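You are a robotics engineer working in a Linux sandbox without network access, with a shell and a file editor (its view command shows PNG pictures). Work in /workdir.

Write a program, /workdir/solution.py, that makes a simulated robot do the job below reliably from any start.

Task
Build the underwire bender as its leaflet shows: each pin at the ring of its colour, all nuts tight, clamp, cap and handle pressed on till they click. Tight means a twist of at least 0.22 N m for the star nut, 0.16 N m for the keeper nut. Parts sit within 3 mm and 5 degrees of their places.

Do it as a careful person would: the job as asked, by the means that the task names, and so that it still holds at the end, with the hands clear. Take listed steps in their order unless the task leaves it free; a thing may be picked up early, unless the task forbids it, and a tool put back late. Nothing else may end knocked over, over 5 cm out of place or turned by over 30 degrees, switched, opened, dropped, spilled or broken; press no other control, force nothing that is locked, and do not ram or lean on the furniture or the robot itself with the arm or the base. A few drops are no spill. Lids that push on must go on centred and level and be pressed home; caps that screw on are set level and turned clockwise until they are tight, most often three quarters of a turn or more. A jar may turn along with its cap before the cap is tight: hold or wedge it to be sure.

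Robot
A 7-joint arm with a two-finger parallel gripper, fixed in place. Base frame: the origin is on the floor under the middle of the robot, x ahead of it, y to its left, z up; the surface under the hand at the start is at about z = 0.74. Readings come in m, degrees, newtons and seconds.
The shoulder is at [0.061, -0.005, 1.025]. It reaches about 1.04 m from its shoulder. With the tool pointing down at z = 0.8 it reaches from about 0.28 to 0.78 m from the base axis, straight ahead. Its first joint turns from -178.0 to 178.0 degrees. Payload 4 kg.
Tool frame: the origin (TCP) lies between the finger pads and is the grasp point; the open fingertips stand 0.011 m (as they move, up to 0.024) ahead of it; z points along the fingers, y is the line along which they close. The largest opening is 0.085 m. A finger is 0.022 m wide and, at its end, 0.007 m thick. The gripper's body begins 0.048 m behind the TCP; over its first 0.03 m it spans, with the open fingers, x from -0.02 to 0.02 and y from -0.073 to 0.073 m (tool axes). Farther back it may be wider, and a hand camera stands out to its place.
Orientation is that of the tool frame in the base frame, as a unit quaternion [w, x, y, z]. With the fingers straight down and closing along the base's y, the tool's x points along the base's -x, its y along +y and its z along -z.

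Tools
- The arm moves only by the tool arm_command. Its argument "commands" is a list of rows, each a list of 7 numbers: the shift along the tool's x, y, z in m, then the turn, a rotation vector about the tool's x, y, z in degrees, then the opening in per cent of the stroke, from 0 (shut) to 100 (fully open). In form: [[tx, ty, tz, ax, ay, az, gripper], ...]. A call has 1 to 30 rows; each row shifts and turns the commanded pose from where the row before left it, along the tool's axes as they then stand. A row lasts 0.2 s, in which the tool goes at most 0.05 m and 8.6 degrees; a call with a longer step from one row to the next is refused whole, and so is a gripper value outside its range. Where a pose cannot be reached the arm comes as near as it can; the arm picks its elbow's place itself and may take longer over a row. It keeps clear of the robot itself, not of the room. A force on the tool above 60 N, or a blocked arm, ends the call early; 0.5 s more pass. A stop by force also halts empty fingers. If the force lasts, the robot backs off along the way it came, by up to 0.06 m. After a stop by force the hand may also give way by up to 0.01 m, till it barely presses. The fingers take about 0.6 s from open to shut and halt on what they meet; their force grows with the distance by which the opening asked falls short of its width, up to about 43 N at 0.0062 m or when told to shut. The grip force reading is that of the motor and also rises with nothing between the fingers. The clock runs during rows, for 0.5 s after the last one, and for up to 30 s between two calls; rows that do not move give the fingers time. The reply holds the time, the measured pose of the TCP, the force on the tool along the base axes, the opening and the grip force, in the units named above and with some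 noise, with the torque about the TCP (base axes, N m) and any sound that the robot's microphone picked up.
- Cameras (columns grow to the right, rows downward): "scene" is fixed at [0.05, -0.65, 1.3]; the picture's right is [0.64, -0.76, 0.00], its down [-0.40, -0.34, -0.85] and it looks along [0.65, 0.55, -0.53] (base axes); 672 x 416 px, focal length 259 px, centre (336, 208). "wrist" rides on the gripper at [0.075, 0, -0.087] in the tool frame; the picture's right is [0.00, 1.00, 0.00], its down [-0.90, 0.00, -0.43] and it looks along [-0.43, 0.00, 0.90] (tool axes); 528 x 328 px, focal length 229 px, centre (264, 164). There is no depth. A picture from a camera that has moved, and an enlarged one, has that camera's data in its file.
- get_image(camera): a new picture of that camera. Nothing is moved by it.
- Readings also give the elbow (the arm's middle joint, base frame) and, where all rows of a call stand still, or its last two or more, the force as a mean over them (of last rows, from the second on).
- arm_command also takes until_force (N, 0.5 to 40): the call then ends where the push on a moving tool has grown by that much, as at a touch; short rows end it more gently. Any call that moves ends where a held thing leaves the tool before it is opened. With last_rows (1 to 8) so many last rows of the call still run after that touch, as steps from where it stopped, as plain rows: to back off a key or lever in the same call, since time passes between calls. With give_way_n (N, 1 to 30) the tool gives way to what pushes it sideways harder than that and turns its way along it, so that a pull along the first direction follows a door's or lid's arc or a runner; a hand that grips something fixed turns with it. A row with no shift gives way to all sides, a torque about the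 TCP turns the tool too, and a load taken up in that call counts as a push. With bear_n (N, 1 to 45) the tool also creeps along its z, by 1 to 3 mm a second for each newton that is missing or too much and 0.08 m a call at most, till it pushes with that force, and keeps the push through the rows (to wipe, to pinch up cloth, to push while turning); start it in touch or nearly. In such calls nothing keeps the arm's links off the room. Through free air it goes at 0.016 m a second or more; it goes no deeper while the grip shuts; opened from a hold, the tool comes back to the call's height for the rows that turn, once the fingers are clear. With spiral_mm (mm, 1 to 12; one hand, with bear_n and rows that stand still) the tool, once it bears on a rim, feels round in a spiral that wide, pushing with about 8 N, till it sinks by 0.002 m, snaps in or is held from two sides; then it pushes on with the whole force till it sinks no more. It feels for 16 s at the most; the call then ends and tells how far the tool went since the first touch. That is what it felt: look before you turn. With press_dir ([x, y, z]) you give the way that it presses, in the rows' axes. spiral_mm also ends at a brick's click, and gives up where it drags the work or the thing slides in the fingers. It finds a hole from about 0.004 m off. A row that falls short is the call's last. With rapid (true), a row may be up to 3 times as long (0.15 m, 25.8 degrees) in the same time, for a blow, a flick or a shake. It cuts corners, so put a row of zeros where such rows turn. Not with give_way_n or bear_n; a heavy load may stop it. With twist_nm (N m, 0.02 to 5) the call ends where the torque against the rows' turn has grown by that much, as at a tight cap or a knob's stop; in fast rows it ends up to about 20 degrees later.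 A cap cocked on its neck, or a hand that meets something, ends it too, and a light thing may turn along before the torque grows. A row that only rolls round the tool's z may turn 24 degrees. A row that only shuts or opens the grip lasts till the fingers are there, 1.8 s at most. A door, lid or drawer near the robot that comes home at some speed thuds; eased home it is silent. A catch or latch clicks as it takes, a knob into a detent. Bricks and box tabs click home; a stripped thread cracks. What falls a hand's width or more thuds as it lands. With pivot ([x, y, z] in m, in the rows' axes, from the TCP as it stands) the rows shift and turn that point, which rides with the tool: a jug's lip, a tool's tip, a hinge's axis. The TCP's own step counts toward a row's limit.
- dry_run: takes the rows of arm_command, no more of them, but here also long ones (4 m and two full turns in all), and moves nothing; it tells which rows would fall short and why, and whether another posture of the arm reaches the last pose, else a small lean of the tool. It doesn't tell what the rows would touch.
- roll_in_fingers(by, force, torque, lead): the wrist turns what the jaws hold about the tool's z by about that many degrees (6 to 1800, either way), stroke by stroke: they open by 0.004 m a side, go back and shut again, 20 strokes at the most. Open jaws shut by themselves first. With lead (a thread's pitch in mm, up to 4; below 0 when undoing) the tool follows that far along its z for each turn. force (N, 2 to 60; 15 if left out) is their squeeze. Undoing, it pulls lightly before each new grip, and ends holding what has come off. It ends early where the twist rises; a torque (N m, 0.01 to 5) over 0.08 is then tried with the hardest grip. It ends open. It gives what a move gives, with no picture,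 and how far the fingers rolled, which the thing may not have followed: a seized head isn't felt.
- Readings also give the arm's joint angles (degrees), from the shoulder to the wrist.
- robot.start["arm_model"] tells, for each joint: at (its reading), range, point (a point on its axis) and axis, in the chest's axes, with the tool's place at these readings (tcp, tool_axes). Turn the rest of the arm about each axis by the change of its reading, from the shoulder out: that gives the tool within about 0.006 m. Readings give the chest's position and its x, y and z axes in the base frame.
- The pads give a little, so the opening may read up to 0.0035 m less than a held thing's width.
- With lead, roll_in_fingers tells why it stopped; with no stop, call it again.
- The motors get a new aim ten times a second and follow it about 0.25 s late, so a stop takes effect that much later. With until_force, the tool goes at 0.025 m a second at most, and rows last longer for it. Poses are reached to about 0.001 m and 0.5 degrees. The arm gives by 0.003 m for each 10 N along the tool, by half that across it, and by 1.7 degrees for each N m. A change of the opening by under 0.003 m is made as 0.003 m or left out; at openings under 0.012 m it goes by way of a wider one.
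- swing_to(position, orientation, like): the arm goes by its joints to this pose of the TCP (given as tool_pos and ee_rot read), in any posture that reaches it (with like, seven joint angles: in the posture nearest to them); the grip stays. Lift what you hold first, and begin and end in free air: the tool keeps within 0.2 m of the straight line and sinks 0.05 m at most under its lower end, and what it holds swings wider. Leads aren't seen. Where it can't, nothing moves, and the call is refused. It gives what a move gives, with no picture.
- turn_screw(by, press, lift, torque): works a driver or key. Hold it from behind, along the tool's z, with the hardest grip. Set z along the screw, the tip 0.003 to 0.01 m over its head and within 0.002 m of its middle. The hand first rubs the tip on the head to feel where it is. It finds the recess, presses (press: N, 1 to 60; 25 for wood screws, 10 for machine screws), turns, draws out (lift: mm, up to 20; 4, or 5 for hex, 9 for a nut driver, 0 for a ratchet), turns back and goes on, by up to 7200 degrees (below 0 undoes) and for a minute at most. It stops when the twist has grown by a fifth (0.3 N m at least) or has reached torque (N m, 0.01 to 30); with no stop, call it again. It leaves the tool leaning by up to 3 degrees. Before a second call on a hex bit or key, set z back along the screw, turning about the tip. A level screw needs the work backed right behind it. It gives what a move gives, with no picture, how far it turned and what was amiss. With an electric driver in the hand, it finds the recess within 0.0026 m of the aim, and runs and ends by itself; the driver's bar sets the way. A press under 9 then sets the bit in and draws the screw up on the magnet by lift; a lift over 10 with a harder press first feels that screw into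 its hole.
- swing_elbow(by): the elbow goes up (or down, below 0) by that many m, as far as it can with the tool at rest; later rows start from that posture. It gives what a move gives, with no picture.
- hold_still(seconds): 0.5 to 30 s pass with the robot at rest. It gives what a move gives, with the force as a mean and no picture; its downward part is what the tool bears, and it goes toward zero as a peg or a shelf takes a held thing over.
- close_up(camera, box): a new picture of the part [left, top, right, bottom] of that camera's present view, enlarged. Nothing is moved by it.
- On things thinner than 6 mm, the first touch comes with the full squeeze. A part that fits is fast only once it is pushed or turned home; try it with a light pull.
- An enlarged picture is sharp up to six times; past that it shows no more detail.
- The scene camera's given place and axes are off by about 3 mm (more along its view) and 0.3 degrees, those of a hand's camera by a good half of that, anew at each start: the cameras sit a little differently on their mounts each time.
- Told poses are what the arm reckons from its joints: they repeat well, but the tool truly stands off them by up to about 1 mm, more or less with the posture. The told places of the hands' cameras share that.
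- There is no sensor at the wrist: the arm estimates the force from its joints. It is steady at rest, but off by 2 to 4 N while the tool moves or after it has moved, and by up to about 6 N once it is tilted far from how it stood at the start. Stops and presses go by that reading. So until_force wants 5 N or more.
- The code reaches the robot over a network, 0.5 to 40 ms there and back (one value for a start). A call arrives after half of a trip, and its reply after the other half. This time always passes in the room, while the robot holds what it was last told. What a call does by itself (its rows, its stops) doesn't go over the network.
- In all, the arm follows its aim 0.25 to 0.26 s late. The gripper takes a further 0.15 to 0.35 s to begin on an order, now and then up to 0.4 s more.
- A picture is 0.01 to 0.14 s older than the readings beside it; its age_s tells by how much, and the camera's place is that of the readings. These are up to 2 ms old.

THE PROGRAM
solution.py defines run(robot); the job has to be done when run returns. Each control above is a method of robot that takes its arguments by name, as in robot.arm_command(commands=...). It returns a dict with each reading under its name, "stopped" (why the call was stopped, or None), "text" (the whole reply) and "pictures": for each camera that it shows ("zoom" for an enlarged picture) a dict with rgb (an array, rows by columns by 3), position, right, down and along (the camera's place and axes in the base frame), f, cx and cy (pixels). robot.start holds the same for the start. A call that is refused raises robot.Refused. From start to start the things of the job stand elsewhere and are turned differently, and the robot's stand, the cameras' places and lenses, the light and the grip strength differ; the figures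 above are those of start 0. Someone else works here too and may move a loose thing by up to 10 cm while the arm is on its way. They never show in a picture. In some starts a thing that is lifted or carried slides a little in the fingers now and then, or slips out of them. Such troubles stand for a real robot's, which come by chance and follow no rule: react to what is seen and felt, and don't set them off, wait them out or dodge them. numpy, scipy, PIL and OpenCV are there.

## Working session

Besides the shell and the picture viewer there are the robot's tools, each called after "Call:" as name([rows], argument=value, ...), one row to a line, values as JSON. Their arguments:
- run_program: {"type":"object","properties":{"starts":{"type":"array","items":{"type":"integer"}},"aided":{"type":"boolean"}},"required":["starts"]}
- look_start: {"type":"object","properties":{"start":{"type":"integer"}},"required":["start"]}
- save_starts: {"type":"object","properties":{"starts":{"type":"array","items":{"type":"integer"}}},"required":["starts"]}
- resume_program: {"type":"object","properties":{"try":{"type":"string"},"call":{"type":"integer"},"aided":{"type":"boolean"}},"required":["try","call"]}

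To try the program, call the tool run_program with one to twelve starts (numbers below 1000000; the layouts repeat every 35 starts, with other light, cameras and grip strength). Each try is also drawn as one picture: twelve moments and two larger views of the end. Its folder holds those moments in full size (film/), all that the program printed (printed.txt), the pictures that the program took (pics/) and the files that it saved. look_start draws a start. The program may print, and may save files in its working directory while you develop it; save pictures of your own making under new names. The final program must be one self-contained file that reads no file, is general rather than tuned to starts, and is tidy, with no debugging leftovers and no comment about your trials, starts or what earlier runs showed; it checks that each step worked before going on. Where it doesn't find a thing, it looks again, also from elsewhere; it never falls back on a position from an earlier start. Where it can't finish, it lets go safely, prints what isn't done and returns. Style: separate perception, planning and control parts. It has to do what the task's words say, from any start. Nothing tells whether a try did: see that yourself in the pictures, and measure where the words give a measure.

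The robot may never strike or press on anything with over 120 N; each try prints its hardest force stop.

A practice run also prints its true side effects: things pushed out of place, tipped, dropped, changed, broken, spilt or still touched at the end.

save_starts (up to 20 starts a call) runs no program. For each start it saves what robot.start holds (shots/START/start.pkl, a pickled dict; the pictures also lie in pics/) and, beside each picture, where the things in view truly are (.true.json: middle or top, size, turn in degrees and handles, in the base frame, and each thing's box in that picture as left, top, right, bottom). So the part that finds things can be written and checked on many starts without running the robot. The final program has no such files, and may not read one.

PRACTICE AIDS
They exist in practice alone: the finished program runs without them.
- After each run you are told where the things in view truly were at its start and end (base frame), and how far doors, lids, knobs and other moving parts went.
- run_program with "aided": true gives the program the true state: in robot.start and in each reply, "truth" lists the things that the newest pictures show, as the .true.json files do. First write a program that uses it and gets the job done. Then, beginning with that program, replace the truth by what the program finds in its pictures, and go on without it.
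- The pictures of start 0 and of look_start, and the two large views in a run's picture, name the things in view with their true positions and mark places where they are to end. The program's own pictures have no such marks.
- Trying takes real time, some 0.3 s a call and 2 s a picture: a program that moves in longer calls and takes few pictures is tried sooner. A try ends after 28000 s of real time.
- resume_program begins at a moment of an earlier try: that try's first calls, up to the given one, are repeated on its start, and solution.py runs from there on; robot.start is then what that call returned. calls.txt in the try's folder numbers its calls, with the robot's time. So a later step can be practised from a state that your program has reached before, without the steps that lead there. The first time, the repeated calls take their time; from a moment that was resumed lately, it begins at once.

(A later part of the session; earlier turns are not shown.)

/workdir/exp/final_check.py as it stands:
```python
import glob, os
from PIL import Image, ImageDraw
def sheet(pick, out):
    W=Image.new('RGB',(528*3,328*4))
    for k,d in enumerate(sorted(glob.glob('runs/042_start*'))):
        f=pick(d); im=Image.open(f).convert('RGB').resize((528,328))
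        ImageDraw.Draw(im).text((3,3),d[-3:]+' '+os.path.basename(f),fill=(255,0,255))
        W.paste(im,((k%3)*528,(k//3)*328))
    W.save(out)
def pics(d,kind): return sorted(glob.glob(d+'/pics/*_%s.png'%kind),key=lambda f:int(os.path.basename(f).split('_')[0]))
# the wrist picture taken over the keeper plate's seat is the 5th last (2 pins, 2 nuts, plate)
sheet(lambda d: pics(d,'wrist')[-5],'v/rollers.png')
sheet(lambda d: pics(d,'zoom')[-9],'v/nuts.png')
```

View /workdir/v/rollers.png

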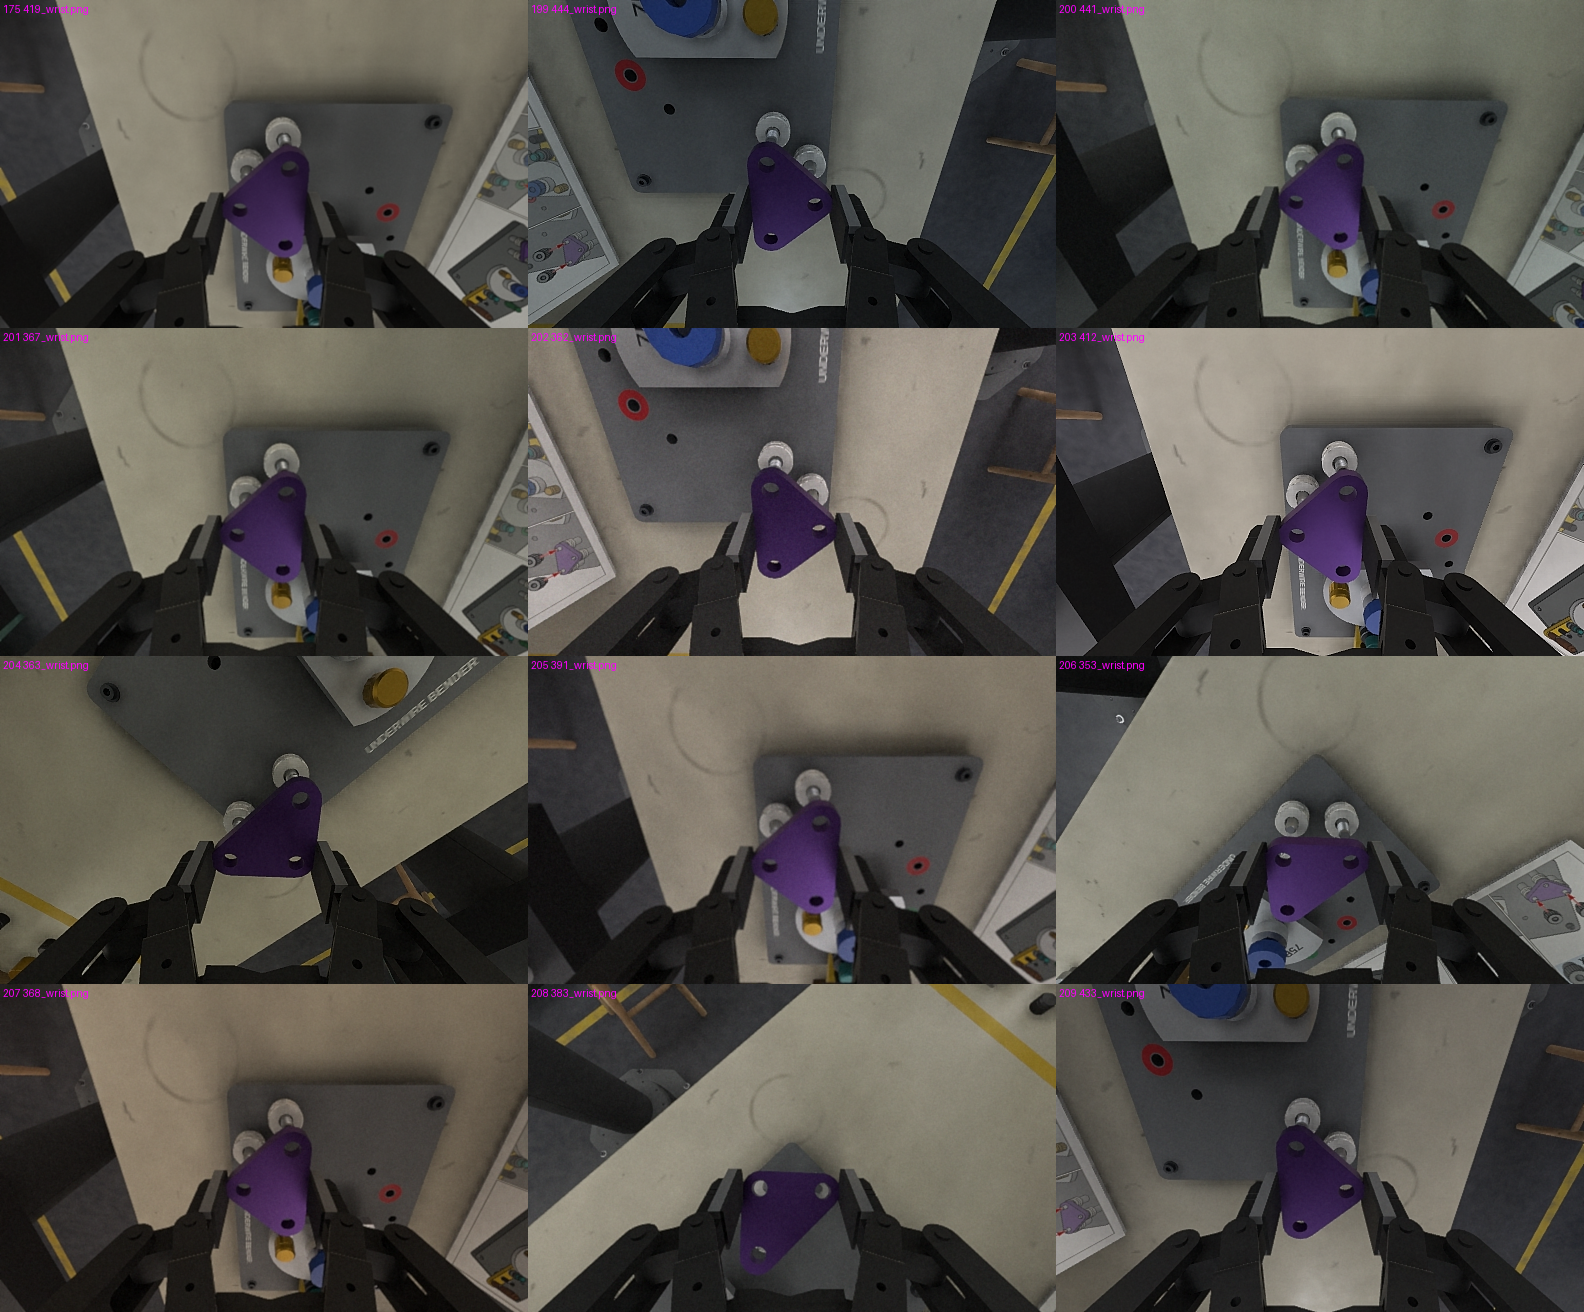

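```bash
cd /workdir; cat >> exp/final_check.py <<'E'
def num(f): return int(os.path.basename(f).split('_')[0])
def after(d,n): return next(f for f in pics(d,'zoom') if num(f)>n)
sheet(lambda d: after(d,num(pics(d,'wrist')[-6])),'v/rollers.png')
def washer(d):
    z={num(f) for f in pics(d,'zoom')}
    return after(d,next(num(f) for f in pics(d,'wrist') if num(f)-1 in z))
sheet(washer,'v/washer.png')
E
python3 -m exp.final_check
```

```text
(no output)
```

View /workdir/v/rollers.png

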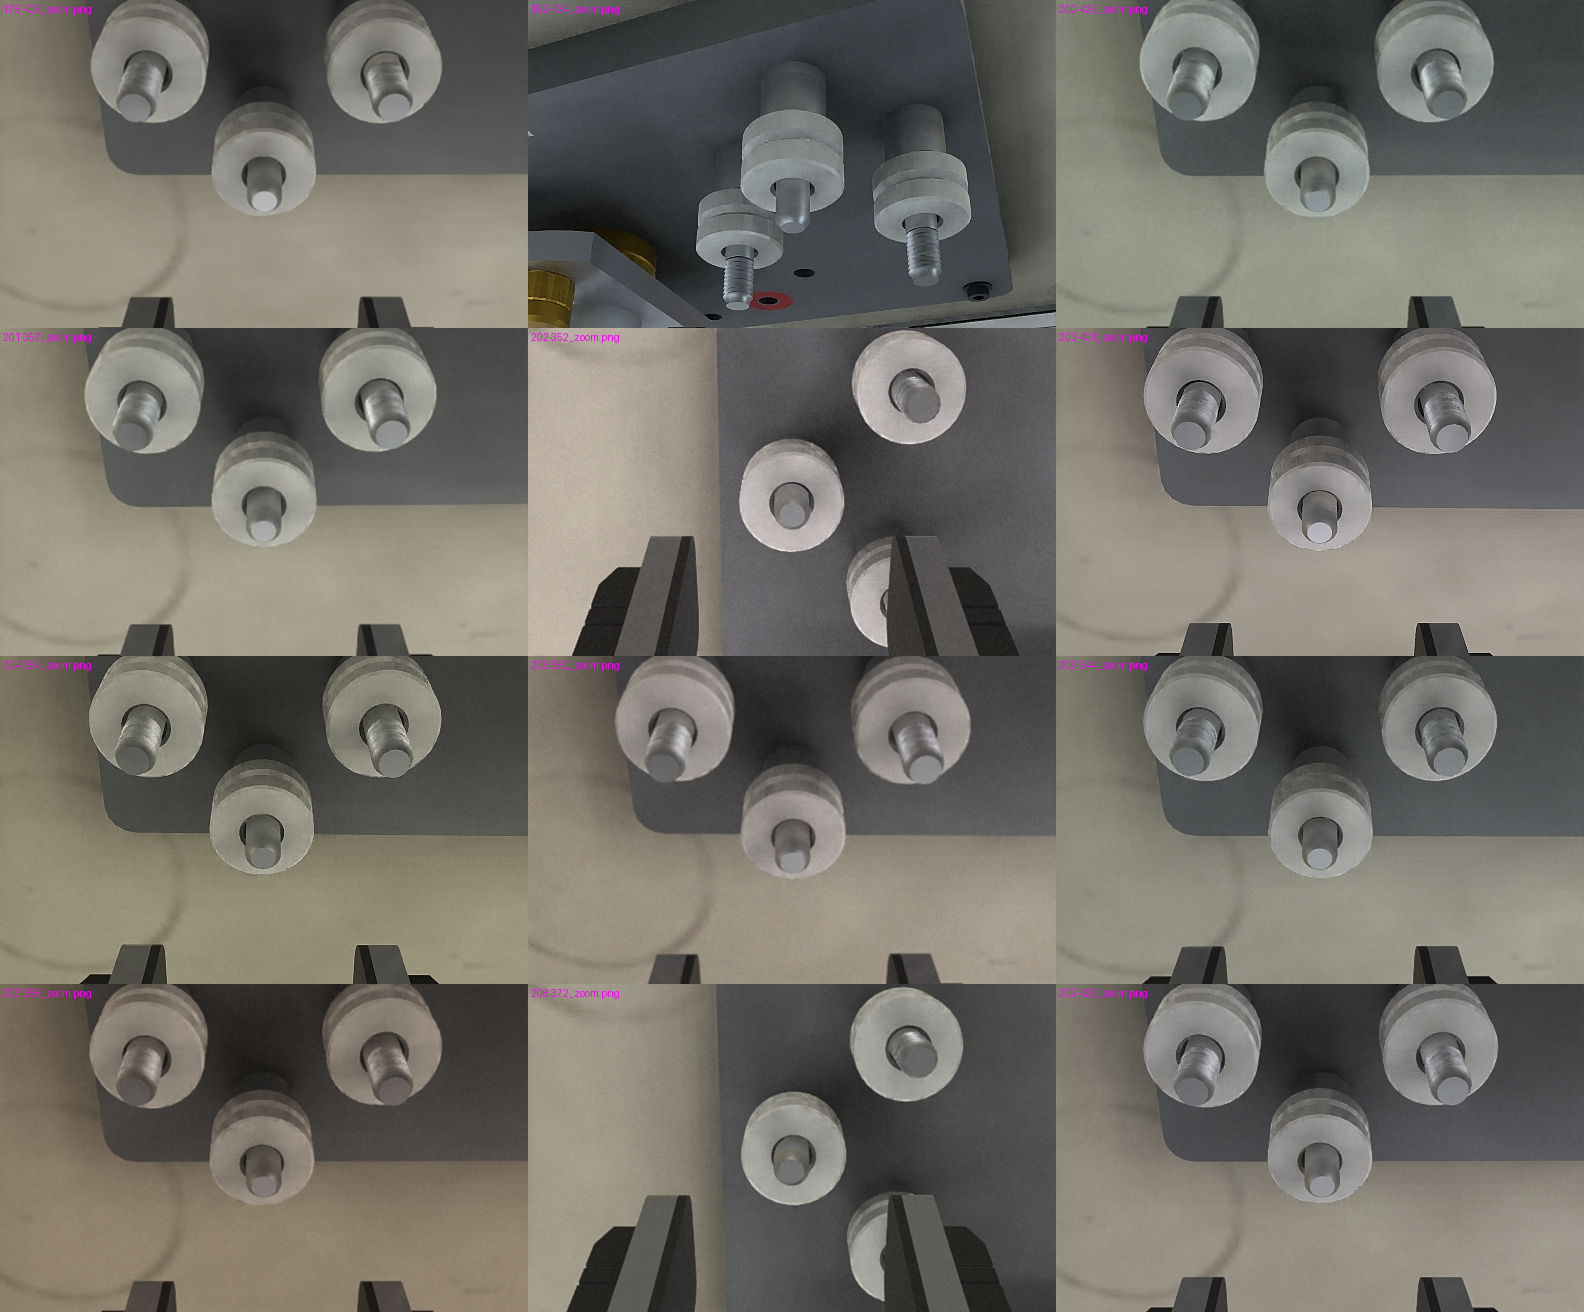

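View /workdir/v/washer.png

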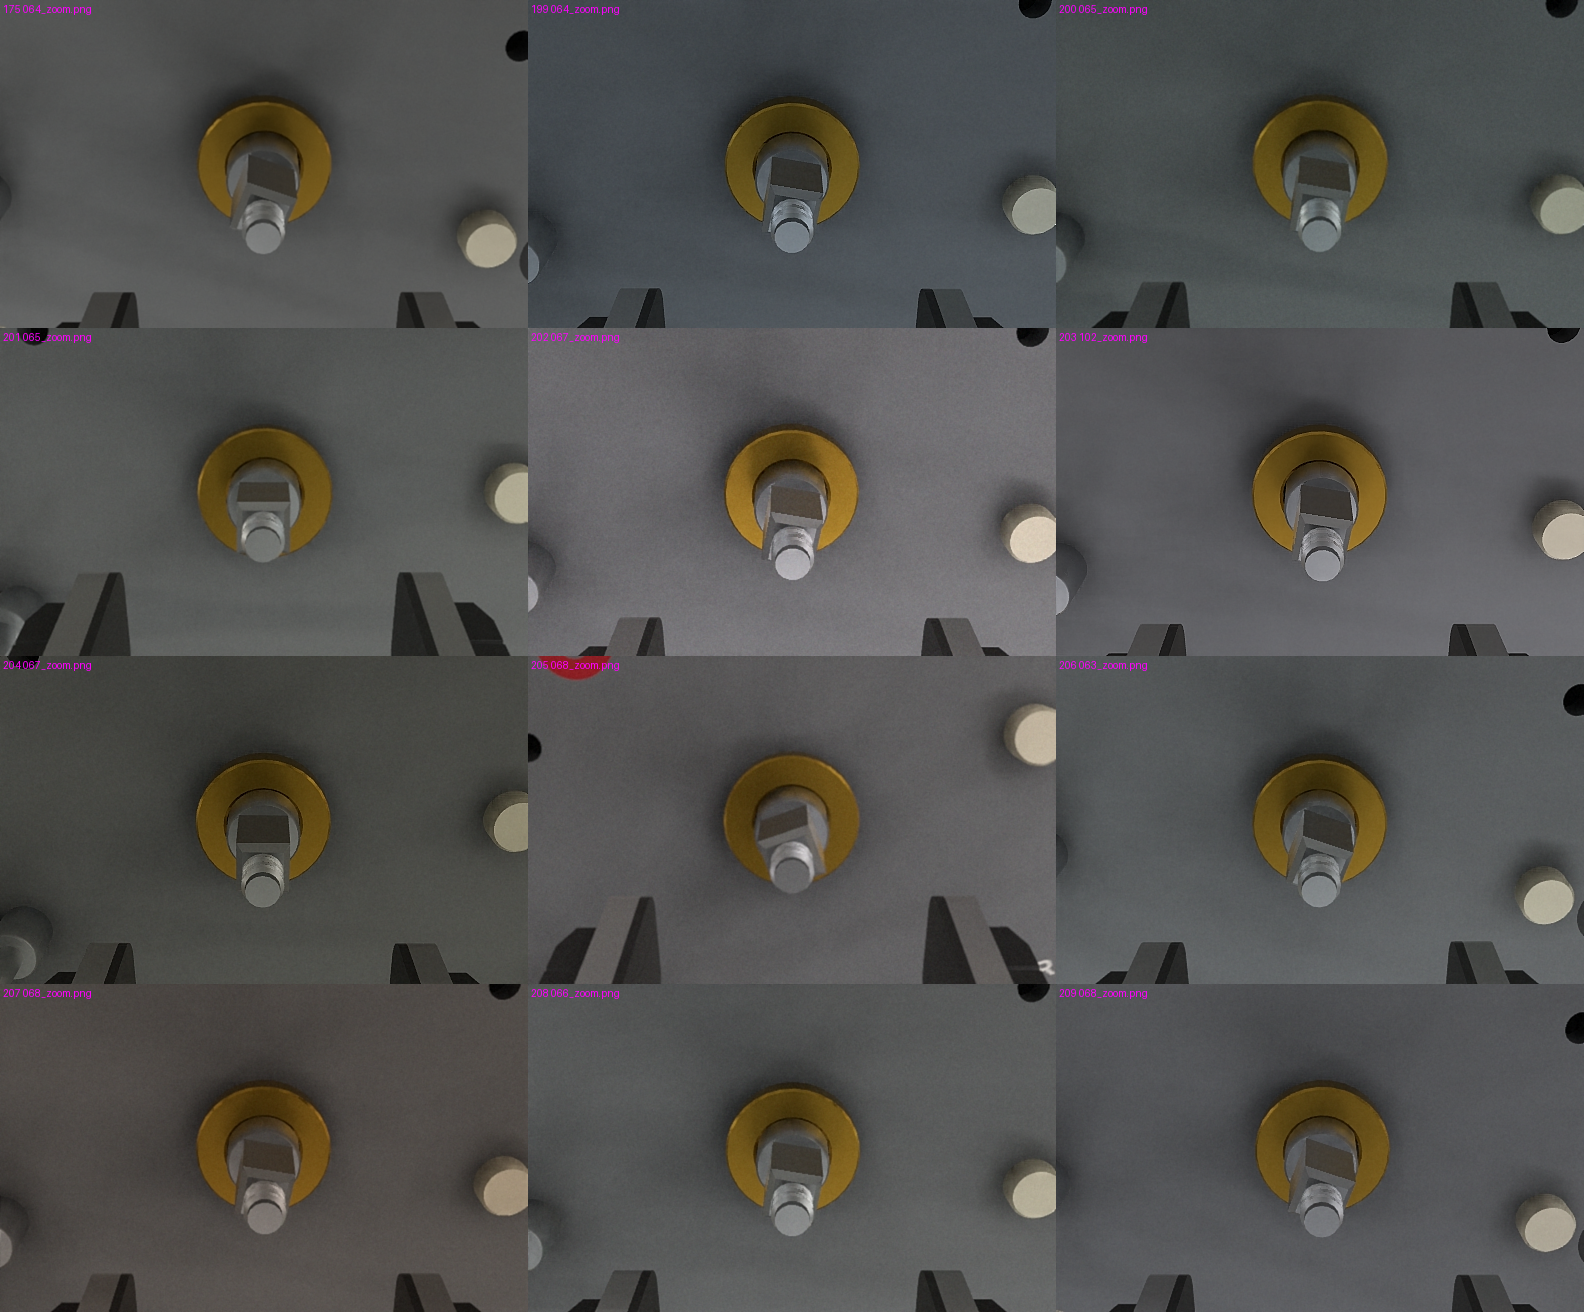

